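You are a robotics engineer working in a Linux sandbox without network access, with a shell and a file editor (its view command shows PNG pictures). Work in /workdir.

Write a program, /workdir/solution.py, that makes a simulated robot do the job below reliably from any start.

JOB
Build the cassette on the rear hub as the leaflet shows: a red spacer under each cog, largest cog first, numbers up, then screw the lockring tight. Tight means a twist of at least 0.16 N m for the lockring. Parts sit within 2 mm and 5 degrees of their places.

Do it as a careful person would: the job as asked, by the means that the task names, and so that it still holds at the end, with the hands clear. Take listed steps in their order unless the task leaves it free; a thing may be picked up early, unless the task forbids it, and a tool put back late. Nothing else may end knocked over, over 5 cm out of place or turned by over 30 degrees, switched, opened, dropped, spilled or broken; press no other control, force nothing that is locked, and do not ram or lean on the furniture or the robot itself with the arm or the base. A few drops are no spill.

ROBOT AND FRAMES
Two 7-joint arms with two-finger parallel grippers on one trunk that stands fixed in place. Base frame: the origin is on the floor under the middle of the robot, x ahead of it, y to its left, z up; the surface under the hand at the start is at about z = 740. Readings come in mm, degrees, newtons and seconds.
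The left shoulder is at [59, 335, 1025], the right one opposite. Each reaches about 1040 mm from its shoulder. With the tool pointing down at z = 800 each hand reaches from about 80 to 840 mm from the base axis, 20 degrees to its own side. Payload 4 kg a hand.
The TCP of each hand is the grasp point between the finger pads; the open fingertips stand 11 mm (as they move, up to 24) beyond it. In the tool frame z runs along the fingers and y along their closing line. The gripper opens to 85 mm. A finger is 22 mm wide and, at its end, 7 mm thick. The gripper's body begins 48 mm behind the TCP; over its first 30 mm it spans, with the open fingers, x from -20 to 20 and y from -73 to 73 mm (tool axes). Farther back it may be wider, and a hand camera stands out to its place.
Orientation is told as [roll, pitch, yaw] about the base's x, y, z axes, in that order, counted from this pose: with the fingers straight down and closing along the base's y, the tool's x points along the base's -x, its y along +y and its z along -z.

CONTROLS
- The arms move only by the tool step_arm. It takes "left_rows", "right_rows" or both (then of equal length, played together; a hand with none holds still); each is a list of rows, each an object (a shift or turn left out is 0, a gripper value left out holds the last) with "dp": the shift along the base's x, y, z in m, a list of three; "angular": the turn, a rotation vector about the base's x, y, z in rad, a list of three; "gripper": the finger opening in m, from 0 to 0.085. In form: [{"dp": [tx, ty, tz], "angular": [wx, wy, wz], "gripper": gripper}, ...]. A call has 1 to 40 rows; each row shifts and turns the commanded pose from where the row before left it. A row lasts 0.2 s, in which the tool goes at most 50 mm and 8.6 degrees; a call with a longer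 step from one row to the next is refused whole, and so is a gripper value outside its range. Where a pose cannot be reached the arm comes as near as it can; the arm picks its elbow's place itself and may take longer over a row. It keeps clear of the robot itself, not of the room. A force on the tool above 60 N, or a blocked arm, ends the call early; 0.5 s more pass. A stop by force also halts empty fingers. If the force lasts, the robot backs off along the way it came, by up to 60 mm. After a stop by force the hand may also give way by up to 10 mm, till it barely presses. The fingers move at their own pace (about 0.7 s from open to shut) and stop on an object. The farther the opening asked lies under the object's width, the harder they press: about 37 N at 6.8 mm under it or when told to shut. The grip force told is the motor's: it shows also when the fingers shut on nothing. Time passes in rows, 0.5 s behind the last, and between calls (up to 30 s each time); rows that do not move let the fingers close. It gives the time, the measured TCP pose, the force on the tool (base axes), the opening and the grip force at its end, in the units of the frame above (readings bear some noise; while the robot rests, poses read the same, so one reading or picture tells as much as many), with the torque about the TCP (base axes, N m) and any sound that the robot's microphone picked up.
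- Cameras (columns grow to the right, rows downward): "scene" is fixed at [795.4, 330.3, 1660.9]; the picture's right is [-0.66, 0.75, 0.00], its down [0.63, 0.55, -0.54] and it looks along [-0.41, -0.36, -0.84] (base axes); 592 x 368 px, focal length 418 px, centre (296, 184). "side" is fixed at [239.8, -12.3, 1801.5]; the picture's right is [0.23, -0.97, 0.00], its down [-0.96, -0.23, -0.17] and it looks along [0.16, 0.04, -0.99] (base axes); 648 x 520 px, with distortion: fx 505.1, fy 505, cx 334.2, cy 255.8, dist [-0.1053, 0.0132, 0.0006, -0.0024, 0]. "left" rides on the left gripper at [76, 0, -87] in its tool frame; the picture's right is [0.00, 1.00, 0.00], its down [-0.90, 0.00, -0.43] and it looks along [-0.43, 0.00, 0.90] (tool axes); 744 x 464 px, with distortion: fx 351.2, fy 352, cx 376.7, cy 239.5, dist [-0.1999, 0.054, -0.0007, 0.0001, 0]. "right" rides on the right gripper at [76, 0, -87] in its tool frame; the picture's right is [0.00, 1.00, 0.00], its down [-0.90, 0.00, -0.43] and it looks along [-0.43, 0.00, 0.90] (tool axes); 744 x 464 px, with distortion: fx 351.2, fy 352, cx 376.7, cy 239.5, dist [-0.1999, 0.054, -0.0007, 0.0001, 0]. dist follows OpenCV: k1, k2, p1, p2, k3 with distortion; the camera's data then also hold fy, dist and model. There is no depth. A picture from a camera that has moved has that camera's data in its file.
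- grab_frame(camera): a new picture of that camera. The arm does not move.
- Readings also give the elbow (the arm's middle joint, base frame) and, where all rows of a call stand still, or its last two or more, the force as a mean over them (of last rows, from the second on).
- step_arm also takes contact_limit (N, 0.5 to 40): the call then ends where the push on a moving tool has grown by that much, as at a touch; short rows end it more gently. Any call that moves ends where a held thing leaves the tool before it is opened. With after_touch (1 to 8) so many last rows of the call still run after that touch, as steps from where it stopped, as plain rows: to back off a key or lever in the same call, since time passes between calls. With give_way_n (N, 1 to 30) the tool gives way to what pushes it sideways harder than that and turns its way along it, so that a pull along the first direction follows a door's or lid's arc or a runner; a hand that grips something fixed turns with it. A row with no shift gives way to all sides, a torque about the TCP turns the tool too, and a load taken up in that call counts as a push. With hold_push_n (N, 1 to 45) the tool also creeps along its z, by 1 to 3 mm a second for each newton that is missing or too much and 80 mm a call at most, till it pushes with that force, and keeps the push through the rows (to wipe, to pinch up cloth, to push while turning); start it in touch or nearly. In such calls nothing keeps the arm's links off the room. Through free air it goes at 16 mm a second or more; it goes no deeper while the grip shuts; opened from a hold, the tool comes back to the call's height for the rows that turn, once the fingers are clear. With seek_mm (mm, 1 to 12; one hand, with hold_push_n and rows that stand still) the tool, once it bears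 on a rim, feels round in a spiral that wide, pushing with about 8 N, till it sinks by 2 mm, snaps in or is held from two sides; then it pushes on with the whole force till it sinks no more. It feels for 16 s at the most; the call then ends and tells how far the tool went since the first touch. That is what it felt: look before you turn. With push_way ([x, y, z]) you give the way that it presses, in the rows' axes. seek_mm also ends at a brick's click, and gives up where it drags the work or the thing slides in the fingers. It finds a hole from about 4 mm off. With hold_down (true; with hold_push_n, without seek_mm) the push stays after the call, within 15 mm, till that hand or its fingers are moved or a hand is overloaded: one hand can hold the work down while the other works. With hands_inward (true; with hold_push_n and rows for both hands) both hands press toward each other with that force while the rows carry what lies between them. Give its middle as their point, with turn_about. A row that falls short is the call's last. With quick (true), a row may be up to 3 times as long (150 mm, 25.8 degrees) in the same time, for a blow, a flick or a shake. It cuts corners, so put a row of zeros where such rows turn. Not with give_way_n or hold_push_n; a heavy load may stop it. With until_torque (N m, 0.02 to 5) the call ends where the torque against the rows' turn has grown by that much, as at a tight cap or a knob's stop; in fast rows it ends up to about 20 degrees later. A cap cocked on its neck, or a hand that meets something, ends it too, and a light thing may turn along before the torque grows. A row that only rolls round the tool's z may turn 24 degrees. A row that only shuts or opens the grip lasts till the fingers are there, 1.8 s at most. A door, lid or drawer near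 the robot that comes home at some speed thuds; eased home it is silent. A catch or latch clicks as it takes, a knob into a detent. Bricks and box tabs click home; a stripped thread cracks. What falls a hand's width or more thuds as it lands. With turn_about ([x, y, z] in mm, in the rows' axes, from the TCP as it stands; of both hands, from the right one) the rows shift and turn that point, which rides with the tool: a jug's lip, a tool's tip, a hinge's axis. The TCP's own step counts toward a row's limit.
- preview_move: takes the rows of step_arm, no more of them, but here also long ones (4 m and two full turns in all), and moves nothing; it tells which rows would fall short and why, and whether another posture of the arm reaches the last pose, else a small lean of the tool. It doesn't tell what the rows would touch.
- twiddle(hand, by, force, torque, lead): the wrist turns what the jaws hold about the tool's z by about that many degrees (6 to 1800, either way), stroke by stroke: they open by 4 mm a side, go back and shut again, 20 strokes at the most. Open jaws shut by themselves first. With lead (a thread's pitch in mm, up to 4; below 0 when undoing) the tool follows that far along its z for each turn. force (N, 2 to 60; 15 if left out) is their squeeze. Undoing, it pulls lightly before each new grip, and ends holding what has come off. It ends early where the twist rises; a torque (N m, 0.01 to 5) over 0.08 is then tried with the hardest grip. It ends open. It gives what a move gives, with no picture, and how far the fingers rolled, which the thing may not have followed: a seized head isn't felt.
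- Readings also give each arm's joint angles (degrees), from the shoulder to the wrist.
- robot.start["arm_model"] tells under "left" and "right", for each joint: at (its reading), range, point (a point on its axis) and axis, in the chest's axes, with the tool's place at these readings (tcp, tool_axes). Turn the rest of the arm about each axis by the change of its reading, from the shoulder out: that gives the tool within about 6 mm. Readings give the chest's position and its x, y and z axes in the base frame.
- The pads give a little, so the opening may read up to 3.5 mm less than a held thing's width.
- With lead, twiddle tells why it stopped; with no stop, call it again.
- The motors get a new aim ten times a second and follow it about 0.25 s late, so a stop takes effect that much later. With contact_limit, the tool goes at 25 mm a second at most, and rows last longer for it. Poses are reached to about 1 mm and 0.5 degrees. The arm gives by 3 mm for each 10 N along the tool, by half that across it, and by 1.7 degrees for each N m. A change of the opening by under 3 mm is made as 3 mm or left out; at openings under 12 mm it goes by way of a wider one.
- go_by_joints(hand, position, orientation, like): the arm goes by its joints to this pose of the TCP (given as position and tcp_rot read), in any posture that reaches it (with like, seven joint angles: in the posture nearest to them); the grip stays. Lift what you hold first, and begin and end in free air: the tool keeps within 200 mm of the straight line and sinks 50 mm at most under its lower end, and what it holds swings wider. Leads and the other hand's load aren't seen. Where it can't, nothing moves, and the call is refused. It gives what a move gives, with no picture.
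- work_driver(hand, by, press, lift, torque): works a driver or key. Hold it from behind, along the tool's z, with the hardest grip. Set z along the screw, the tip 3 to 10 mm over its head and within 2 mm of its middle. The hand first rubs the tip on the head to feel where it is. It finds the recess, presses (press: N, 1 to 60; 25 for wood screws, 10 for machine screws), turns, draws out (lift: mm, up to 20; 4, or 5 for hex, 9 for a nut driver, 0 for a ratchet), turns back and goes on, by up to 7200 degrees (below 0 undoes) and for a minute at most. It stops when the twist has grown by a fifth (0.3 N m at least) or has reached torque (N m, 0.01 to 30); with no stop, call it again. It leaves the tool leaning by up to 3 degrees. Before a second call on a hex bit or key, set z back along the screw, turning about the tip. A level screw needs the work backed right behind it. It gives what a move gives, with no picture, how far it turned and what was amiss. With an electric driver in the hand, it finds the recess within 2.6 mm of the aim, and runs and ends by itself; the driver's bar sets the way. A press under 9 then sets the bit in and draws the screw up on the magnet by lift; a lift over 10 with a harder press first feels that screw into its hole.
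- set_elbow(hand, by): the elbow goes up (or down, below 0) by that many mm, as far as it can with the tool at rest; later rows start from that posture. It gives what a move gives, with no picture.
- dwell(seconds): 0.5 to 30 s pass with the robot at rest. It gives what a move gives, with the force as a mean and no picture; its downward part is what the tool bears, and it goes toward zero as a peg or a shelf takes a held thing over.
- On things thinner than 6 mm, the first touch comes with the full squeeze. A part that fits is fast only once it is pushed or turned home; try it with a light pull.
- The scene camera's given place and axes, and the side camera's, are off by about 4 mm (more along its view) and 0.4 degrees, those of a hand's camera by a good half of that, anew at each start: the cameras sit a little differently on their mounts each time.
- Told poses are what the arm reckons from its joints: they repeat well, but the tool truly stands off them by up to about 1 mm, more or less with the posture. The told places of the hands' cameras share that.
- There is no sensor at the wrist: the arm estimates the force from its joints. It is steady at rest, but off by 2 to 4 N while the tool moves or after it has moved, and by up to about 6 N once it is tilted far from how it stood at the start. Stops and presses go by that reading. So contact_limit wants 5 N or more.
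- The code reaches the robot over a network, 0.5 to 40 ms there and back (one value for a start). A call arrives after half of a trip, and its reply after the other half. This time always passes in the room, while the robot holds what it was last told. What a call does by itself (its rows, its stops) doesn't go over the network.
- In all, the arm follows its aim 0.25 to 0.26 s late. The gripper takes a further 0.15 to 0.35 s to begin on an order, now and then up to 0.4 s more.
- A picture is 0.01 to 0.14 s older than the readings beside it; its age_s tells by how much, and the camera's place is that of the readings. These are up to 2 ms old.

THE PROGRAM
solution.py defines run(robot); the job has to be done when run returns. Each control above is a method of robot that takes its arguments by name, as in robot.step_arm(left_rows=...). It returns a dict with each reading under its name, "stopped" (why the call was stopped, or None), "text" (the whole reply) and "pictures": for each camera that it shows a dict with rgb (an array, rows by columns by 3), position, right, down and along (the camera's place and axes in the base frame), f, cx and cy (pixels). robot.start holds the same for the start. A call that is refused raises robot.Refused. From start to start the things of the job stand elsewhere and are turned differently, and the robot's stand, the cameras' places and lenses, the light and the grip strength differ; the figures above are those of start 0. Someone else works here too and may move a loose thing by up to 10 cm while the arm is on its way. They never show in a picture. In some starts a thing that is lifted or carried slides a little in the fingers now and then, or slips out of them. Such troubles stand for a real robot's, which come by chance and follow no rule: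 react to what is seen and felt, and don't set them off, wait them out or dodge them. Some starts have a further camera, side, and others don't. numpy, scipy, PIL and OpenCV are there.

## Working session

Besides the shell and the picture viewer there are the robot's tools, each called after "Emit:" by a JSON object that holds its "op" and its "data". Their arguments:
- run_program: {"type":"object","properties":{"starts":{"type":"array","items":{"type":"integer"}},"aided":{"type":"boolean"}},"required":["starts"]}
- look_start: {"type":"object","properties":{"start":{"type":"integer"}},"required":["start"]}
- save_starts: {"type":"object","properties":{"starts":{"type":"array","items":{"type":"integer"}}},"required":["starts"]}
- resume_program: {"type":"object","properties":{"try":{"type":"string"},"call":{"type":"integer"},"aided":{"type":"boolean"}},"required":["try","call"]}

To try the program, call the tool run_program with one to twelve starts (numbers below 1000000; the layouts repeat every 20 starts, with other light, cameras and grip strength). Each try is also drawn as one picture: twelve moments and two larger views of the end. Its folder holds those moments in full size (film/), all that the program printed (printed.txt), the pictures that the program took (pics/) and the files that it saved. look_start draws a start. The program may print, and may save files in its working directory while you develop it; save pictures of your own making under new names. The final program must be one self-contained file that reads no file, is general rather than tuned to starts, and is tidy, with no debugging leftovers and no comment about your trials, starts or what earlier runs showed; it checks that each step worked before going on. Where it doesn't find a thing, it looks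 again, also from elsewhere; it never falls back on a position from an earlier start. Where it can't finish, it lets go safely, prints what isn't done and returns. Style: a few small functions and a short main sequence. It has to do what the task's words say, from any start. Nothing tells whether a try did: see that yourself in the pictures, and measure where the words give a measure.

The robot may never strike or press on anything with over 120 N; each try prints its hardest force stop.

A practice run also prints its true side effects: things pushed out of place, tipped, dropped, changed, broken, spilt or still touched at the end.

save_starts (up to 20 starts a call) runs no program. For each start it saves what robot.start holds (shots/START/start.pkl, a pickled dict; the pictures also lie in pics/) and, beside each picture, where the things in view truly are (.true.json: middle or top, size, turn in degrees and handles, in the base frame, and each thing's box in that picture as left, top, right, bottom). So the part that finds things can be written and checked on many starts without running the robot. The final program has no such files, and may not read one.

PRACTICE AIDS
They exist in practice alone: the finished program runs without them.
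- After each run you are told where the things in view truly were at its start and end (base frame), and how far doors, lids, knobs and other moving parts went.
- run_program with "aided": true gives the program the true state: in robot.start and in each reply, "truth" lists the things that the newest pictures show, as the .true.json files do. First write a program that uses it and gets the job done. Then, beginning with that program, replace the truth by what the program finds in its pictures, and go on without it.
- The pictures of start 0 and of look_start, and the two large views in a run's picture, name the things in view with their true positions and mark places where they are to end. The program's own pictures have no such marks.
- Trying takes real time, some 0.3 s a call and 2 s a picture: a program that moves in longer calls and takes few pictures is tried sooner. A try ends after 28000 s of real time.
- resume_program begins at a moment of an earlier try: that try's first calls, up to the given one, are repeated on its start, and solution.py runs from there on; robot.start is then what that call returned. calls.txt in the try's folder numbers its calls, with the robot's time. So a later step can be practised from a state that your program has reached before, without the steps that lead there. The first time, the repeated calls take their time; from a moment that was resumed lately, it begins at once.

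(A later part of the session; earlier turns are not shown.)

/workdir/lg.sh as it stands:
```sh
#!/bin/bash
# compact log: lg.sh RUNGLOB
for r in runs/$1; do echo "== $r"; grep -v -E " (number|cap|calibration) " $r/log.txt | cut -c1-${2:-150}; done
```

Emit:
{"op": "run_program", "data": {"starts": [121,131,122,134]}}

```text
start 121: the program ran to its end; ended at 1271 s after 693 calls; force stops 0; side effects: none; picture: runs/042_start121/film.png
truly, at the start (base frame, mm): cassette spacer middle [424.0, 257.0, 755.0], turned -90.0 degrees; twenty-one-tooth cog middle [620.0, 236.0, 761.0], turned -90.0 degrees; cassette spacer middle [424.0, 188.0, 755.0], turned -90.0 degrees; nineteen-tooth cog middle [685.0, 140.0, 761.0], turned -90.0 degrees; cassette spacer middle [424.0, 119.0, 755.0], turned -90.0 degrees; seventeen-tooth cog middle [685.0, -38.0, 761.0], turned -90.0 degrees; cassette spacer middle [424.0, 50.0, 755.0], turned -90.0 degrees; sixteen-tooth cog middle [618.0, -140.0, 761.0], turned -90.0 degrees; cassette spacer middle [423.0, -19.0, 755.0], turned -90.0 degrees; fifteen-tooth cog middle [508.0, 250.0, 761.0], turned -87.0 degrees; cassette spacer middle [424.0, -88.0, 755.0], turned -90.0 degrees; fourteen-tooth cog middle [512.0, 153.0, 761.0], turned -90.0 degrees; cassette spacer middle [424.0, -157.0, 755.0], turned -90.0 degrees; thirteen-tooth cog middle [512.0, -53.0, 761.0], turned -90.0 degrees; cassette spacer middle [492.0, 50.0, 755.0], turned -90.0 degrees; twelve-tooth cog middle [508.0, -148.0, 761.0], turned -90.0 degrees
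truly, at the end (base frame, mm): cassette spacer middle [575.0, 50.0, 884.0], turned -88.0 degrees; twenty-one-tooth cog middle [575.0, 51.0, 856.0], turned -91.0 degrees; cassette spacer middle [575.0, 50.0, 871.0], turned -95.0 degrees; nineteen-tooth cog middle [575.0, 50.0, 860.0], turned -91.0 degrees; cassette spacer middle [575.0, 50.0, 862.0], turned -91.0 degrees; seventeen-tooth cog middle [575.0, 50.0, 864.0], turned -91.0 degrees; cassette spacer middle [575.0, 50.0, 858.0], turned -93.0 degrees; sixteen-tooth cog middle [575.0, 51.0, 869.0], turned -90.0 degrees; cassette spacer middle [575.0, 50.0, 867.0], turned -94.0 degrees; fifteen-tooth cog middle [575.0, 51.0, 873.0], turned -90.0 degrees; cassette spacer middle [575.0, 50.0, 875.0], turned -91.0 degrees; fourteen-tooth cog middle [575.0, 50.0, 878.0], turned -90.0 degrees; cassette spacer middle [575.0, 50.0, 880.0], turned -95.0 degrees; thirteen-tooth cog middle [575.0, 50.0, 882.0], turned -90.0 degrees; cassette spacer middle [575.0, 50.0, 853.0], turned -91.0 degrees; twelve-tooth cog middle [575.0, 50.0, 887.0], turned -89.0 degrees
 1266 The cassette is built and the lockring is tight.
sim 1271 s, real 4225 s, 120 pictures {'step_arm': 3940, 'grab_frame': 132, 'preview_move': 6, 'twiddle': 85}

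start 131: the program ran to its end; ended at 1760 s after 898 calls; force stops 0; side effects: none; picture: runs/042_start131/film.png
truly, at the start (base frame, mm): cassette spacer middle [274.0, 107.0, 755.0], turned -90.0 degrees; twenty-one-tooth cog middle [470.0, 86.0, 761.0], turned -90.0 degrees; cassette spacer middle [274.0, 38.0, 755.0], turned -90.0 degrees; nineteen-tooth cog middle [535.0, -10.0, 761.0], turned -90.0 degrees; cassette spacer middle [274.0, -31.0, 755.0], turned -90.0 degrees; seventeen-tooth cog middle [535.0, -188.0, 761.0], turned -90.0 degrees; cassette spacer middle [274.0, -100.0, 755.0], turned -90.0 degrees; sixteen-tooth cog middle [468.0, -290.0, 761.0], turned -90.0 degrees; cassette spacer middle [274.0, -169.0, 755.0], turned -90.0 degrees; fifteen-tooth cog middle [358.0, 98.0, 761.0], turned -90.0 degrees; cassette spacer middle [274.0, -238.0, 755.0], turned -90.0 degrees; fourteen-tooth cog middle [362.0, 3.0, 761.0], turned -90.0 degrees; cassette spacer middle [274.0, -307.0, 755.0], turned -90.0 degrees; thirteen-tooth cog middle [362.0, -203.0, 761.0], turned -90.0 degrees; cassette spacer middle [342.0, -100.0, 755.0], turned -90.0 degrees; twelve-tooth cog middle [358.0, -298.0, 761.0], turned -90.0 degrees
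truly, at the end (base frame, mm): cassette spacer middle [425.0, -100.0, 884.0], turned -89.0 degrees; twenty-one-tooth cog middle [425.0, -100.0, 856.0], turned -91.0 degrees; cassette spacer middle [425.0, -100.0, 871.0], turned -91.0 degrees; nineteen-tooth cog middle [425.0, -100.0, 860.0], turned -90.0 degrees; cassette spacer middle [425.0, -100.0, 862.0], turned -91.0 degrees; seventeen-tooth cog middle [425.0, -100.0, 864.0], turned -90.0 degrees; cassette spacer middle [425.0, -100.0, 858.0], turned -90.0 degrees; sixteen-tooth cog middle [425.0, -100.0, 869.0], turned -90.0 degrees; cassette spacer middle [425.0, -100.0, 867.0], turned -91.0 degrees; fifteen-tooth cog middle [425.0, -100.0, 873.0], turned -91.0 degrees; cassette spacer middle [425.0, -100.0, 875.0], turned -95.0 degrees; fourteen-tooth cog middle [425.0, -100.0, 878.0], turned -91.0 degrees; cassette spacer middle [425.0, -100.0, 880.0], turned -86.0 degrees; thirteen-tooth cog middle [425.0, -100.0, 882.0], turned -91.0 degrees; cassette spacer middle [425.0, -100.0, 853.0], turned -92.0 degrees; twelve-tooth cog middle [425.0, -99.0, 887.0], turned -89.0 degrees
  673 spacer 7: it slipped out of the fingers
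 1755 The cassette is built and the lockring is tight.
sim 1760 s, real 6472 s, 174 pictures {'step_arm': 6118, 'grab_frame': 199, 'preview_move': 10, 'twiddle': 68}

start 122: the program ran to its end; ended at 1288 s after 672 calls; force stops 0; side effects: none; picture: runs/042_start122/film.png
truly, at the start (base frame, mm): cassette spacer middle [474.0, 257.0, 755.0], turned -90.0 degrees; twenty-one-tooth cog middle [670.0, 236.0, 761.0], turned -90.0 degrees; cassette spacer middle [474.0, 188.0, 755.0], turned -90.0 degrees; nineteen-tooth cog middle [735.0, 140.0, 761.0], turned -90.0 degrees; cassette spacer middle [474.0, 119.0, 755.0], turned -90.0 degrees; seventeen-tooth cog middle [735.0, -38.0, 761.0], turned -90.0 degrees; cassette spacer middle [474.0, 50.0, 755.0], turned -90.0 degrees; sixteen-tooth cog middle [668.0, -140.0, 761.0], turned -90.0 degrees; cassette spacer middle [474.0, -19.0, 755.0], turned -90.0 degrees; fifteen-tooth cog middle [558.0, 248.0, 761.0], turned -90.0 degrees; cassette spacer middle [474.0, -88.0, 755.0], turned -90.0 degrees; fourteen-tooth cog middle [562.0, 153.0, 761.0], turned -90.0 degrees; cassette spacer middle [474.0, -157.0, 755.0], turned -90.0 degrees; thirteen-tooth cog middle [562.0, -53.0, 761.0], turned -90.0 degrees; cassette spacer middle [541.0, 51.0, 755.0], turned -91.0 degrees; twelve-tooth cog middle [558.0, -148.0, 761.0], turned -90.0 degrees
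truly, at the end (base frame, mm): cassette spacer middle [625.0, 50.0, 871.0], turned -86.0 degrees; twenty-one-tooth cog middle [625.0, 50.0, 856.0], turned -89.0 degrees; cassette spacer middle [625.0, 50.0, 867.0], turned -91.0 degrees; nineteen-tooth cog middle [625.0, 50.0, 860.0], turned -89.0 degrees; cassette spacer middle [625.0, 50.0, 862.0], turned -92.0 degrees; seventeen-tooth cog middle [625.0, 51.0, 864.0], turned -90.0 degrees; cassette spacer middle [625.0, 50.0, 858.0], turned -91.0 degrees; sixteen-tooth cog middle [625.0, 50.0, 869.0], turned -90.0 degrees; cassette spacer middle [625.0, 50.0, 875.0], turned -87.0 degrees; fifteen-tooth cog middle [625.0, 51.0, 873.0], turned -89.0 degrees; cassette spacer middle [625.0, 50.0, 880.0], turned -90.0 degrees; fourteen-tooth cog middle [625.0, 50.0, 878.0], turned -89.0 degrees; cassette spacer middle [625.0, 50.0, 884.0], turned -87.0 degrees; thirteen-tooth cog middle [625.0, 50.0, 882.0], turned -88.0 degrees; cassette spacer middle [625.0, 50.0, 853.0], turned -91.0 degrees; twelve-tooth cog middle [625.0, 50.0, 887.0], turned -90.0 degrees
 1281 The cassette is built and the lockring is tight.
sim 1288 s, real 4580 s, 119 pictures {'step_arm': 4273, 'grab_frame': 131, 'preview_move': 6, 'twiddle': 89}

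start 134: the program ran to its end; ended at 1171 s after 661 calls; force stops 0; side effects: none; picture: runs/042_start134/film.png
truly, at the start (base frame, mm): cassette spacer middle [324.0, 207.0, 755.0], turned -90.0 degrees; twenty-one-tooth cog middle [520.0, 186.0, 761.0], turned -90.0 degrees; cassette spacer middle [324.0, 138.0, 755.0], turned -90.0 degrees; nineteen-tooth cog middle [585.0, 90.0, 761.0], turned -90.0 degrees; cassette spacer middle [324.0, 69.0, 755.0], turned -90.0 degrees; seventeen-tooth cog middle [585.0, -88.0, 761.0], turned -90.0 degrees; cassette spacer middle [324.0, 0.0, 755.0], turned -90.0 degrees; sixteen-tooth cog middle [518.0, -190.0, 761.0], turned -90.0 degrees; cassette spacer middle [324.0, -69.0, 755.0], turned -90.0 degrees; fifteen-tooth cog middle [408.0, 198.0, 761.0], turned -90.0 degrees; cassette spacer middle [324.0, -138.0, 755.0], turned -90.0 degrees; fourteen-tooth cog middle [412.0, 103.0, 761.0], turned -90.0 degrees; cassette spacer middle [324.0, -207.0, 755.0], turned -90.0 degrees; thirteen-tooth cog middle [412.0, -103.0, 761.0], turned -90.0 degrees; cassette spacer middle [392.0, 0.0, 755.0], turned -90.0 degrees; twelve-tooth cog middle [408.0, -198.0, 761.0], turned -90.0 degrees
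truly, at the end (base frame, mm): cassette spacer middle [475.0, 0.0, 884.0], turned -91.0 degrees; twenty-one-tooth cog middle [475.0, 0.0, 856.0], turned -89.0 degrees; cassette spacer middle [475.0, 0.0, 871.0], turned -91.0 degrees; nineteen-tooth cog middle [475.0, 0.0, 860.0], turned -90.0 degrees; cassette spacer middle [475.0, 0.0, 862.0], turned -88.0 degrees; seventeen-tooth cog middle [475.0, 0.0, 864.0], turned -90.0 degrees; cassette spacer middle [475.0, 0.0, 858.0], turned -89.0 degrees; sixteen-tooth cog middle [475.0, 0.0, 869.0], turned -89.0 degrees; cassette spacer middle [475.0, 0.0, 867.0], turned -87.0 degrees; fifteen-tooth cog middle [475.0, 0.0, 873.0], turned -90.0 degrees; cassette spacer middle [475.0, 0.0, 875.0], turned -90.0 degrees; fourteen-tooth cog middle [475.0, 0.0, 878.0], turned -90.0 degrees; cassette spacer middle [475.0, 0.0, 880.0], turned -89.0 degrees; thirteen-tooth cog middle [475.0, 0.0, 882.0], turned -90.0 degrees; cassette spacer middle [475.0, 0.0, 853.0], turned -89.0 degrees; twelve-tooth cog middle [475.0, 0.0, 887.0], turned -89.0 degrees
  785 lockring: it is not where it was seen
 1165 The cassette is built and the lockring is tight.
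sim 1171 s, real 993 s, 110 pictures {'step_arm': 660, 'grab_frame': 109, 'preview_move': 7, 'twiddle': 143}
```

```bash
cd /workdir; ./lg.sh 042_start121 130 | grep -v -E " (found|plan|examine|picked|load) "
```

```text
== runs/042_start121
   96 p15 stock [575.1, 50.5, 895.9]/[0.0, 0.0, 0.1] 8
  120 p18 aim [-0.3, 0.0, -1.6]/[-0.2, 0.1, 0.1]
  122 p18 depth 7.76 [-1.0, 1.2, 1.6]
  126 p18 down 31.86 [-0.6, 0.1, -35.2]/[0.1, -0.2, -0.4]
  130 p19 seated [-0.3, 0.0, 1.0]/[-0.1, -1.2, 0.0] 0.58
  130 p19 ## on the hub: spacer 1
  160 p23 aim [-0.4, -0.5, -2.7]/[0.1, -0.5, -0.1]
  162 p23 depth 7.52 [-2.8, -1.0, 0.6]
  165 p23 down 33.12 [-0.3, 0.3, -37.3]/[0.0, 0.1, -0.0]
  173 p24 seated [-0.2, 0.2, 1.4]/[0.1, -0.2, -0.4] 0.89
  173 p24 ## on the hub: 21T cog
  195 p27 aim [0.2, -0.3, -2.1]/[-0.2, -0.0, 0.5]
  197 p27 depth 6.1 [-4.3, 2.4, 2.1]
  200 p27 down 23.1 [-1.0, -0.0, -26.5]/[-0.0, 0.1, -0.0]
  205 p28 seated [-0.0, 0.0, 0.7]/[-0.3, -1.7, 0.0] 0.58
  205 p28 ## on the hub: spacer 2
  231 p32 aim [0.2, -0.1, -3.3]/[-0.2, 0.2, 0.4]
  233 p32 depth 6.38 [-0.4, 0.6, -0.4]
  236 p32 down 27.78 [-0.1, -0.4, -32.0]/[0.4, -0.1, -0.1]
  241 p33 seated [-0.3, -0.4, 1.5]/[-0.0, -0.3, -0.3] 0.79
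  241 p33 ## on the hub: 19T cog
  263 p36 aim [0.0, 0.4, -1.9]/[-0.0, 0.6, 0.4]
  265 p36 depth 6.48 [-4.1, 0.0, 2.9]
  268 p36 down 18.98 [-0.6, -0.2, -22.4]/[0.2, -0.1, -0.1]
  273 p37 seated [-0.0, -0.1, 1.0]/[-1.3, -1.6, -0.0] 0.57
  273 p37 ## on the hub: spacer 3
  300 p40 aim [0.3, -0.4, -3.4]/[0.2, 0.0, 0.2]
  302 p40 depth 3.88 [-0.1, -1.7, 6.4]
  302 p41 seen 3.95 [1.0, -0.2, -8.2]/[2.7, 13.8, 0.3]
  316 p41 sought stopped in row 2 (right hand): it sank and bears again, or is held from two sides; the commanded pose is now the 
  316 p41 depth 4.64 [2.3, -0.9, -0.6]
  319 p41 aim [1.4, -0.1, -2.1]/[0.3, 0.0, -0.2]
  321 p41 depth 7.53 [2.1, 0.1, -0.3]
  324 p41 down 18.82 [-0.2, 0.2, -23.0]/[0.2, 0.1, -0.3]
  329 p42 seated [-0.4, -0.0, 0.4]/[-0.0, -0.5, -0.9] 0.75
  329 p42 ## on the hub: 17T cog
  356 p45 aim [-0.6, 0.2, -1.6]/[0.1, -0.5, 0.0]
  358 p45 depth 6.93 [-2.5, 0.9, 1.1]
  360 p45 down 14.13 [-0.2, -0.4, -17.5]/[-0.0, 0.3, -0.0]
  365 p46 seated [-0.0, 0.1, 1.0]/[-1.1, -1.1, -0.0] 0.59
  365 p46 ## on the hub: spacer 4
  394 p50 aim [-0.3, -1.1, -2.0]/[0.3, -0.2, -0.0]
  397 p50 depth 7.53 [1.0, 0.6, 1.2]
  399 p50 down 15.84 [0.3, 0.1, -20.0]/[0.0, -0.1, 0.0]
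  405 p51 seated [-0.3, 0.2, 1.4]/[-0.1, -0.3, -0.2] 0.79
  405 p51 ## on the hub: 16T cog
  433 p55 aim [0.2, 0.1, -1.7]/[-0.0, 0.1, -0.2]
  435 p55 depth 6.84 [-0.2, -1.4, 1.6]
  436 p55 down 7.24 [-0.2, -0.1, -10.6]/[0.1, 0.1, 0.3]
  441 p56 seated [-0.0, -0.1, 0.7]/[-1.1, -1.6, -0.0] 0.59
  441 p56 ## on the hub: spacer 5
  465 p59 aim [0.4, -0.1, -2.9]/[0.2, -0.1, 0.1]
  467 p59 depth 6.35 [-0.1, -0.6, 0.2]
  469 p59 down 11.95 [0.1, -0.1, -16.2]/[-0.1, 0.2, 0.1]
  474 p60 seated [-0.3, -0.2, -0.1]/[0.4, -0.9, 0.2] 0.79
  474 p60 ## on the hub: 15T cog
  503 p63 aim [0.8, 0.2, -1.7]/[0.1, -0.3, 0.2]
  505 p63 depth 7.18 [1.8, -0.6, 1.5]
  507 p63 down 7.18 [-0.5, 0.3, -10.6]/[-0.3, 0.1, 0.2]
  512 p64 seated [-0.1, 0.1, 0.4]/[-1.0, -0.6, 0.1] 0.62
  512 p64 ## on the hub: spacer 6
  538 p67 aim [-0.3, -0.9, -2.6]/[-0.2, 0.3, 0.0]
  540 p67 depth 1.0 [-2.2, -2.0, 9.4]
  540 p68 seen 0.77 [-0.2, -0.9, -5.0]/[1.1, -2.6, 0.0]
  544 p68 sought stopped in row 2 (left hand): it sank and bears again, or is held from two sides; the commanded pose is now the m
  544 p68 depth 7.58 [-1.1, -1.9, 2.9]
  545 p68 down 7.78 [-0.2, 0.5, -12.0]/[0.7, -3.1, -0.3]
  550 p69 seated [-0.4, 0.1, 0.2]/[0.2, -1.1, -0.5] 0.85
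  550 p69 ## on the hub: 14T cog
  578 p72 aim [0.3, 0.1, -1.8]/[-0.1, -0.1, 0.1]
  581 p72 depth 3.12 [0.8, -0.7, 3.0]
  581 p73 seen 3.36 [-0.3, 0.2, -6.7]/[-0.4, -1.1, -0.9]
  581 p73 down 3.36 [-0.3, 0.2, -6.7]/[-0.4, -1.1, -0.9]
  586 p74 seated [-0.0, -0.0, 0.4]/[0.2, -0.8, -0.0] 0.7
  586 p74 ## on the hub: spacer 7
  612 p77 aim [0.2, 0.3, -3.0]/[-0.1, -0.3, 0.1]
  615 p77 depth 3.0 [-3.0, 0.1, 6.7]
  615 p78 seen 3.17 [-0.4, 0.5, -7.4]/[-0.2, -1.5, -0.2]
  615 p78 down 3.17 [-0.4, 0.5, -7.4]/[-0.2, -1.5, -0.2]
  620 p79 seated [-0.3, 0.0, 0.6]/[0.3, -1.4, -0.2] 0.85
  620 p79 ## on the hub: 13T cog
  649 p83 aim [0.3, -0.2, -1.8]/[-0.2, -0.4, 0.1]
  651 p83 depth -0.97 [-0.8, -1.7, 3.5]
  651 p84 seen 0.7 [0.4, 0.0, -4.1]/[1.2, 0.1, 0.0]
  669 p84 sought None
  669 p84 depth 0.59 [1.1, -2.7, 7.3]
  669 p85 seen -0.37 [-0.3, -0.3, -3.0]/[-2.7, -0.9, -1.1]
  671 p85 aim [0.5, 0.5, -2.4]/[0.3, -0.1, 0.2]
  673 p85 depth -0.85 [-0.2, -1.7, 1.6]
  673 p86 seen -0.91 [0.1, 0.3, -2.5]/[-1.5, -0.7, 0.2]
  690 p86 sought None
  690 p86 depth -0.51 [2.7, -3.8, 7.2]
  690 p87 seen -0.98 [-0.7, 0.4, -2.4]/[-4.6, -1.0, -0.9]
  693 p87 aim [-0.2, 1.4, -1.7]/[0.1, 0.2, 0.1]
  695 p87 depth -1.8 [-1.6, -0.9, 0.7]
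  695 p88 seen -1.99 [-0.0, 1.1, -1.4]/[-1.2, -0.3, -0.3]
  712 p88 sought None
  712 p88 depth -1.68 [1.4, -4.1, 7.2]
  712 p89 seen -1.1 [-0.3, 1.6, -2.3]/[-2.5, -1.4, -1.2]
  715 p89 aim [0.2, 0.7, -1.8]/[-0.1, 0.2, -0.2]
  717 p89 depth -1.77 [0.2, 0.1, 1.4]
  717 p90 seen -1.87 [-0.2, 0.7, -1.5]/[0.0, 0.2, -0.2]
  734 p90 sought None
  734 p90 depth -1.57 [0.9, -0.8, 8.1]
  734 p91 seen -1.88 [-0.4, 0.2, -1.5]/[-0.3, -0.0, -1.1]
  736 p91 aim [-0.8, -0.1, -1.4]/[0.1, 0.0, -0.1]
  738 p91 depth -2.18 [-1.0, -1.6, 1.1]
  738 p92 seen -2.43 [-0.7, -0.1, -1.0]/[-0.1, -0.1, -0.3]
  755 p92 sought None
  755 p92 depth -2.12 [2.4, -4.3, 6.6]
  755 p93 seen -1.37 [-2.3, 0.8, -2.0]/[0.0, 0.2, -1.4]
  758 p93 aim [0.1, -0.2, -1.9]/[0.0, 0.2, -0.0]
  760 p93 depth -1.56 [-2.3, -0.9, 2.7]
  760 p94 seen -1.66 [1.2, -0.3, -1.7]/[-0.5, -0.6, 0.1]
  777 p94 sought None
  777 p94 depth -1.55 [3.6, -3.7, 7.5]
  777 p95 seen -1.85 [0.7, -0.4, -1.5]/[-0.1, -0.7, -0.8]
  779 p95 aim [1.1, 1.3, -1.5]/[0.0, 0.1, -0.1]
  781 p95 depth -1.96 [-1.1, -0.7, 0.7]
  781 p96 seen -2.09 [1.9, 1.3, -1.3]/[-0.4, 0.3, -0.3]
  798 p96 sought None
  798 p96 depth -1.88 [0.3, -1.1, 7.2]
  798 p97 seen -2.25 [0.7, 5.4, -1.1]/[-0.3, -0.1, -1.8]
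  802 p97 aim [0.9, 1.3, -1.1]/[-0.1, 0.0, 0.4]
  804 p97 depth -2.35 [-0.9, 0.7, 1.7]
  804 p98 seen -2.52 [1.1, 1.3, -0.9]/[-0.2, -0.1, -0.3]
  821 p98 sought None
  821 p98 depth -2.41 [2.4, -0.8, 8.2]
  821 p99 seen -2.35 [1.3, 1.0, -1.0]/[-0.6, -0.5, -1.2]
  823 p99 aim [-0.5, 1.4, -0.9]/[0.1, 0.0, 0.1]
  825 p99 depth -2.56 [0.5, -1.1, 0.7]
  825 p100 seen -2.37 [-1.6, 1.9, -1.0]/[-0.7, -0.8, 0.3]
  842 p100 sought None
  842 p100 depth -1.96 [3.1, -1.4, 9.1]
  842 p101 seen -1.57 [-1.8, 0.9, -1.8]/[-0.7, -0.0, -1.1]
  845 p101 aim [-2.1, 0.7, -1.7]/[0.2, -0.2, -0.0]
  846 p101 depth -1.89 [-0.7, 0.1, 1.4]
  846 p102 seen -1.91 [-2.3, 0.9, -1.5]/[0.4, 0.2, -0.3]
  864 p102 sought None
  864 p102 depth -1.7 [1.4, 0.3, 6.9]
  864 p103 seen -1.57 [-2.2, -0.0, -1.8]/[0.1, 0.1, -1.8]
  866 p103 aim [-2.2, -0.9, -1.4]/[0.2, 0.2, -0.1]
  868 p103 depth -2.18 [-0.8, 0.3, 1.4]
  868 p104 seen -1.74 [-2.1, -0.7, -1.6]/[0.5, 0.0, -0.4]
  885 p104 sought None
  885 p104 depth -1.52 [3.2, 0.1, 7.0]
  885 p105 seen -1.62 [-1.9, -1.3, -1.8]/[-0.4, -0.2, -1.6]
  888 p105 aim [-0.1, -2.9, -1.7]/[0.0, 0.1, -0.3]
  890 p105 depth -1.72 [-1.4, -2.1, 1.1]
  890 p106 seen -1.47 [-0.1, -2.0, -1.9]/[-0.0, -0.1, -0.2]
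  908 p106 sought None
  908 p106 depth -1.17 [1.3, -2.0, 6.1]
  908 p107 seen -1.51 [0.3, -2.5, -1.9]/[0.4, -0.7, -0.8]
  910 p107 aim [0.3, -1.6, -1.9]/[-0.3, 0.3, 0.1]
  912 p107 depth -1.7 [-0.8, -1.1, 1.7]
  912 p108 seen -1.72 [0.6, -1.9, -1.7]/[-0.0, -0.2, 0.1]
  929 p108 sought None
  929 p108 depth -1.33 [2.5, -0.2, 7.8]
  929 p109 seen -1.19 [1.0, -1.8, -2.2]/[1.4, -0.6, 0.2]
  929 p109 down -1.19 [1.0, -1.8, -2.2]/[1.4, -0.6, 0.2]
  937 p110 seated [-0.1, 0.1, 0.5]/[-0.4, 0.5, -0.0] 0.8
  937 p110 ## on the hub: spacer 8
  962 p113 aim [-0.1, 0.5, -2.5]/[0.4, 0.1, 0.4]
  964 p113 depth 0.18 [0.7, -0.6, 7.3]
  964 p114 seen 0.24 [0.5, 0.8, -4.4]/[0.7, 0.0, -0.2]
  981 p114 sought None
  981 p114 depth 3.54 [3.4, 5.3, 6.1]
  981 p115 seen 3.77 [0.5, -0.7, -8.0]/[1.2, -2.3, -0.5]
  981 p115 down 3.77 [0.5, -0.7, -8.0]/[1.2, -2.3, -0.5]
  987 p116 seated [0.0, -0.4, -0.5]/[-0.5, -0.3, 0.7] 0.89
  987 p116 ## on the hub: 12T cog
 1021 p119 aim [-1.1, -0.4, 4.5]/[0.0, 0.4, -0.1]
 1023 p119 down 1.81 [-0.8, 0.4, 2.2]/[0.1, -0.1, -0.2]
 1033 p120 seated [0.1, -0.0, -0.6]/[0.3, -1.0, 0.0] 0.69
 1033 p120 ## on the hub: lockring
 1079 p120 twiddle None [575.7, 50.6, 912.3]/[-0.3, -0.4, -28.5] 59.8
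 1126 p120 twiddle None [575.6, 50.2, 912.8]/[0.1, -0.4, -29.0] 58.7
 1179 p120 twiddle the twist at the wrist rose to the torque asked for [575.5, 50.1, 912.9]/[-0.6, 0.1, 128.0] 59.8
 1193 p120 twists [0.29, 0.21, 0.2, 0.24, 0.22, 0.24]
 1211 p120 twiddle the twist at the wrist rose to the torque asked for [575.4, 50.6, 913.7]/[0.0, -0.0, 141.5] 59.8
 1223 p120 twists [0.26, 0.38, 0.29, 0.27, 0.27, 0.18]
 1242 p120 twiddle the twist at the wrist rose to the torque asked for [575.6, 50.5, 913.8]/[0.1, -0.0, 141.0] 59.8
 1254 p120 twists [0.39, 0.41, 0.43, 0.37, 0.33, 0.2]
 1263 p120 pressed -0.24 [-0.8, 0.6, 1.5]
 1266 p120 ## The cassette is built and the lockring is tight.
```

```bash
cd /workdir && grep -h calibration runs/042*/log.txt | cut -c1-100; ./lg.sh 042_start121 130 | grep -E " (examine|picked) " ; ./lg.sh 042_start121 130 | sed -n '/plan spacer 8/,/p87/p'
```

```text
   18 p6 calibration [574.26, 50.59, 893.9, -0.49, -2.63, -2.67, -0.13, 0.04, -0.11] [0.75, 0.55, -0
   26 p6 calibration [574.25, 50.59, 894.82, -0.47, -2.19, -3.36, -0.12, 0.03, -0.1] [-0.01, 0.73, 0
   46 p12 calibration [575.1, 50.46, 896.87, -1.4, 0.95, 0.34, -0.05, -0.08, -0.04] [0.14, 0.24, -0.
   53 p12 calibration [575.1, 50.46, 895.93, -1.4, 0.55, 1.14, -0.05, -0.08, -0.05] [0.01, 0.14, 0.2
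   18 p6 calibration [624.67, 49.58, 896.07, 0.36, -1.02, 0.85, -0.21, -0.0, 0.09] [-0.39, 1.18, 0.2
   26 p6 calibration [624.73, 49.63, 894.78, 0.3, -1.68, 1.7, -0.24, 0.01, 0.04] [0.03, -0.38, 1.08,
   46 p12 calibration [625.42, 49.62, 897.94, 0.16, 0.6, 0.09, -0.06, 0.01, 0.07] [-0.42, 0.48, 0.29
   54 p12 calibration [625.43, 49.61, 895.23, 0.22, -0.66, 2.25, -0.1, -0.01, 0.1] [0.04, -0.5, 0.45
   18 p6 calibration [425.52, -99.68, 895.46, -1.55, 2.37, 1.16, -0.24, -0.1, 0.23] [-0.33, -0.46, 0
   25 p6 calibration [425.52, -99.68, 894.23, -1.55, 1.86, 2.21, -0.23, -0.11, 0.23] [0.02, -0.32, -
   45 p12 calibration [425.7, -99.11, 891.0, -2.77, -2.46, -1.2, -0.08, 0.01, 0.05] [-0.74, 0.97, 0.
   51 p12 calibration [425.7, -99.12, 894.92, -2.75, -0.81, -4.55, -0.09, 0.0, 0.05] [-0.06, -0.72, 
   17 p6 calibration [475.98, -0.46, 891.79, 3.02, -1.82, -0.89, -0.06, 0.23, -0.07] [0.36, -0.13, -
   23 p6 calibration [476.0, -0.47, 894.92, 2.98, -0.52, -3.47, -0.08, 0.24, -0.07] [-0.05, 0.31, -0
   43 p12 calibration [475.84, -0.73, 897.94, 0.37, -0.16, -0.27, -0.02, 0.05, -0.06] [-0.25, 0.31, 
   50 p12 calibration [475.83, -0.74, 895.43, 0.36, -1.21, 1.88, -0.01, 0.05, -0.06] [0.04, -0.3, 0.
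  102 p17 examine spacer 1 [492.2, 50.4, 757.7]/[-0.0, -0.0, 0.3] 1.0 [1.0, 0.9453192353248596]
  109 p17 picked [492.2, 50.8, 769.6]/[0.2, -0.1, 0.5] 40.7 [-0.9, -1.5, 1.3]
  135 p21 examine 21T cog [620.0, 236.8, 763.4]/[0.0, -0.0, 0.1] 1.0 [1.0, 1.0]
  146 p21 picked [637.2, 245.2, 767.6]/[0.0, 0.2, 26.0] 86.8 [2.3, -0.8, -0.8]
  177 p26 examine spacer 2 [424.2, 50.2, 758.4]/[0.0, -0.0, -0.1] 1.0 [1.0, 1.0]
  184 p26 picked [424.8, 50.3, 770.1]/[-0.5, -0.1, 0.0] 40.7 [-1.3, 0.7, 0.8]
  210 p30 examine 19T cog [685.1, 140.5, 763.5]/[0.0, -0.0, 0.0] 0.93 [0.866321861743927, 0.992372453212738]
  217 p30 picked [685.5, 141.1, 767.4]/[-0.2, -0.2, 19.1] 80.6 [-0.6, 0.2, 0.4]
  245 p35 examine spacer 3 [424.3, 119.3, 758.1]/[-0.0, -0.0, 1.1] 1.0 [1.0, 0.9926171898841858]
  252 p35 picked [424.7, 119.5, 770.3]/[-0.2, -0.1, 1.1] 40.7 [0.4, 0.3, 0.8]
  282 p39 examine 17T cog [684.1, -37.3, 762.7]/[0.0, -0.0, -0.0] 0.91 [0.8297268152236938, 0.9979984164237976]
  289 p39 picked [684.0, -37.0, 770.1]/[0.2, -0.0, -11.0] 72.7 [1.6, 0.0, 0.3]
  338 p44 examine spacer 4 [423.2, -18.5, 757.8]/[-0.0, -0.0, 0.6] 0.99 [0.9988343119621277, 0.9366412162780762]
  345 p44 picked [423.1, -19.0, 770.0]/[0.2, -0.0, 0.6] 40.7 [0.4, -0.2, 2.1]
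  373 p48 examine 16T cog [617.2, -139.3, 763.0]/[0.0, 0.0, -0.0] 1.0 [1.0, 1.0]
  380 p48 picked [617.4, -138.8, 770.2]/[-0.3, 0.2, -22.9] 68.8 [0.7, 0.3, 1.3]
  412 p53 examine spacer 5 [423.9, 188.6, 758.6]/[0.0, -0.0, -0.1] 1.0 [1.0, 1.0]
  419 p53 picked [424.2, 188.5, 770.5]/[0.0, 0.0, 19.8] 40.7 [-0.9, -2.2, 0.7]
  446 p58 examine 15T cog [508.0, 249.8, 763.1]/[0.0, -0.0, 2.6] 1.0 [1.0, 1.0]
  453 p58 picked [508.0, 249.6, 772.4]/[0.2, 0.1, 26.4] 64.8 [0.0, -0.4, 2.8]
  482 p62 examine spacer 6 [423.3, -87.5, 758.1]/[0.0, 0.0, -0.0] 1.0 [1.0, 1.0]
  493 p62 picked [423.3, -88.1, 770.8]/[-0.0, 0.1, -40.3] 40.7 [1.4, -0.5, 1.3]
  520 p66 examine 14T cog [512.3, 153.7, 763.1]/[0.0, -0.0, 0.1] 1.0 [1.0, 1.0]
  527 p66 picked [512.8, 153.6, 772.7]/[0.0, 0.0, 25.8] 60.8 [-2.4, -1.9, 1.8]
  558 p71 examine spacer 7 [423.5, -156.3, 757.7]/[-0.0, -0.0, 0.0] 1.0 [1.0, 1.0]
  568 p71 picked [423.8, -155.5, 771.4]/[0.0, -0.0, -39.7] 40.7 [0.5, -0.7, 1.0]
  595 p76 examine 13T cog [512.3, -52.9, 763.4]/[-0.0, -0.0, 0.1] 1.0 [1.0, 0.9908973574638367]
  602 p76 picked [512.5, -53.1, 774.2]/[0.1, -0.4, 0.1] 56.9 [-1.0, -1.6, 1.3]
  625 p81 examine spacer 8 [424.1, 257.6, 757.8]/[0.0, -0.0, 1.0] 1.0 [0.9982573986053467, 1.0]
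  636 p81 picked [424.4, 257.7, 773.1]/[0.0, -0.0, 100.9] 40.7 [-2.0, -2.3, 1.7]
  945 p112 examine 12T cog [507.1, -147.5, 763.1]/[-0.0, -0.0, -0.1] 1.0 [1.0, 1.0]
  951 p112 picked [507.8, -147.5, 778.4]/[0.0, -0.1, -0.1] 52.9 [1.3, -0.3, 0.2]
  998 p118 examine lockring [658.1, 53.6, 754.7]/[-0.0, 0.0, 0.1] 0.9 [0.8966463804244995, 0.9154917597770691]
 1009 p118 picked [661.1, 53.0, 769.5]/[0.0, -9.7, -180.0] 40.0 [-1.3, -1.9, 3.5]
  620 p79 plan spacer 8 across left [423.3, 259.2, 771.3]/[1.2, -0.9, 20.0] cost 3.47 room 3.61
  625 p81 examine spacer 8 [424.1, 257.6, 757.8]/[0.0, -0.0, 1.0] 1.0 [0.9982573986053467, 1.0]
  625 p81 plan spacer 8 across left [424.1, 257.6, 773.7]/[-0.0, -0.0, 101.0] cost 4.32 room 3.28
  636 p81 picked [424.4, 257.7, 773.1]/[0.0, -0.0, 100.9] 40.7 [-2.0, -2.3, 1.7]
  645 p82 load [-0.1, -1.3, 2.3]/[-0.2, 0.2, -0.1] 0.98
  647 p83 load [0.2, 0.4, 0.0]/[0.1, 0.1, -0.0] 0.98
  649 p83 aim [0.3, -0.2, -1.8]/[-0.2, -0.4, 0.1]
  651 p83 depth -0.97 [-0.8, -1.7, 3.5]
  651 p84 load [0.3, 0.6, -1.7]/[1.3, 0.2, -0.1] 0.96
  651 p84 seen 0.7 [0.4, 0.0, -4.1]/[1.2, 0.1, 0.0]
  669 p84 sought None
  669 p84 depth 0.59 [1.1, -2.7, 7.3]
  669 p85 load [-0.2, -0.4, 1.0]/[-3.7, -0.5, -0.0] 0.92
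  669 p85 seen -0.37 [-0.3, -0.3, -3.0]/[-2.7, -0.9, -1.1]
  671 p85 aim [0.5, 0.5, -2.4]/[0.3, -0.1, 0.2]
  673 p85 depth -0.85 [-0.2, -1.7, 1.6]
  673 p86 load [-0.4, -0.2, 0.1]/[-1.6, -0.6, 0.1] 0.93
  673 p86 seen -0.91 [0.1, 0.3, -2.5]/[-1.5, -0.7, 0.2]
  690 p86 sought None
  690 p86 depth -0.51 [2.7, -3.8, 7.2]
  690 p87 load [0.2, 0.1, 0.5]/[-2.6, -0.3, -0.0] 0.94
```

```bash
cd /workdir && for s in 131 122 134; do ./lg.sh 042_start$s 110 | grep -E "##|sought|twi|pressed|==" | cut -c1-90 | awk '{k=$3 $4; if (k==last && $3=="sought") n++; else {if(n) print "   (+" n " more)"; n=0; print}; last=k}' | grep -v "on the hub"; done
```

```text
== runs/042_start131
  294 p35 pressed -29.88 [-1.3, 0.3, 2.9]
  327 p39 sought stopped in row 2 (right hand): it sank and bears again, or is held from t
  590 p69 sought None
   (+3 more)
  673 p77 ## spacer 7: it slipped out of the fingers
  720 p83 sought None
   (+12 more)
  997 p109 pressed -11.97 [-1.9, -1.1, 0.4]
 1042 p117 pressed -11.98 [-1.9, 1.1, 4.8]
 1089 p123 sought None
 1110 p125 sought stopped in row 2 (right hand): it sank and bears again, or is held from 
 1133 p127 sought None
   (+10 more)
 1367 p149 pressed -3.38 [-0.6, 0.2, 2.5]
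 1426 p157 sought None
 1512 p168 sought None
 1603 p174 twiddle None [425.1, -100.1, 911.7]/[0.3, 0.2, 31.9] 58.4
 1651 p174 twiddle None [425.1, -100.1, 912.1]/[0.1, -0.4, 32.6] 58.4
 1694 p174 twiddle the twist at the wrist rose to the torque asked for [425.3, -99.8, 912.
 1712 p174 twists [0.13, 0.19, 0.21, 0.16, 0.04, 0.18]
 1730 p174 twiddle the twist at the wrist rose to the torque asked for [425.6, -99.8, 912.
 1742 p174 twists [0.17, 0.31, 0.34, 0.31, 0.32, 0.25]
 1752 p174 pressed 0.66 [-0.4, 1.0, 1.7]
 1755 p174 ## The cassette is built and the lockring is tight.
== runs/042_start122
  247 p30 pressed -35.08 [-2.7, 0.3, 6.4]
  549 p62 pressed -17.48 [-0.3, -0.8, 1.3]
  693 p79 sought None
   (+12 more)
 1018 p110 sought None
   (+1 more)
 1158 p119 twiddle None [626.2, 49.8, 911.9]/[-0.1, 0.3, 153.1] 58.9
 1209 p119 twiddle None [625.6, 50.0, 911.7]/[-0.2, -0.7, 153.0] 58.9
 1255 p119 twiddle the twist at the wrist rose to the torque asked for [625.8, 49.8, 911.8
 1269 p119 twists [0.41, 0.45, 0.21, 0.16, 0.35, 0.38]
 1279 p119 pressed -0.34 [-0.4, -0.8, 2.7]
 1281 p119 ## The cassette is built and the lockring is tight.
== runs/042_start134
  279 p34 pressed -30.58 [-0.5, -0.2, 1.8]
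  703 p88 pressed 4.07 [-0.4, -1.1, 0.9]
  785 p102 ## lockring: it is not where it was seen
  795 p103 pressed 4.26 [0.2, 0.1, 1.6]
  882 p110 twiddle None [475.3, -0.7, 913.0]/[0.4, -0.0, -39.1] 58.8
  930 p110 twiddle None [475.5, -0.6, 912.6]/[-0.4, -0.5, -39.0] 60.0
  979 p110 twiddle None [475.2, -0.1, 912.3]/[-0.3, -0.3, -38.9] 58.8
 1034 p110 twiddle None [474.9, -0.3, 913.5]/[-0.2, -0.2, -38.6] 58.8
 1088 p110 twiddle None [474.6, -0.9, 913.2]/[-0.0, -0.3, -38.6] 58.8
 1140 p110 twiddle the grip shut on nothing [477.0, -1.3, 918.9]/[0.3, 0.3, 121.0] 0.0
 1154 p110 twists [0.3, 0.35, 0.33, 0.29, 0.25, 0.42]
 1163 p110 pressed -0.44 [-1.3, 0.1, 2.1]
 1165 p110 ## The cassette is built and the lockring is tight.
```

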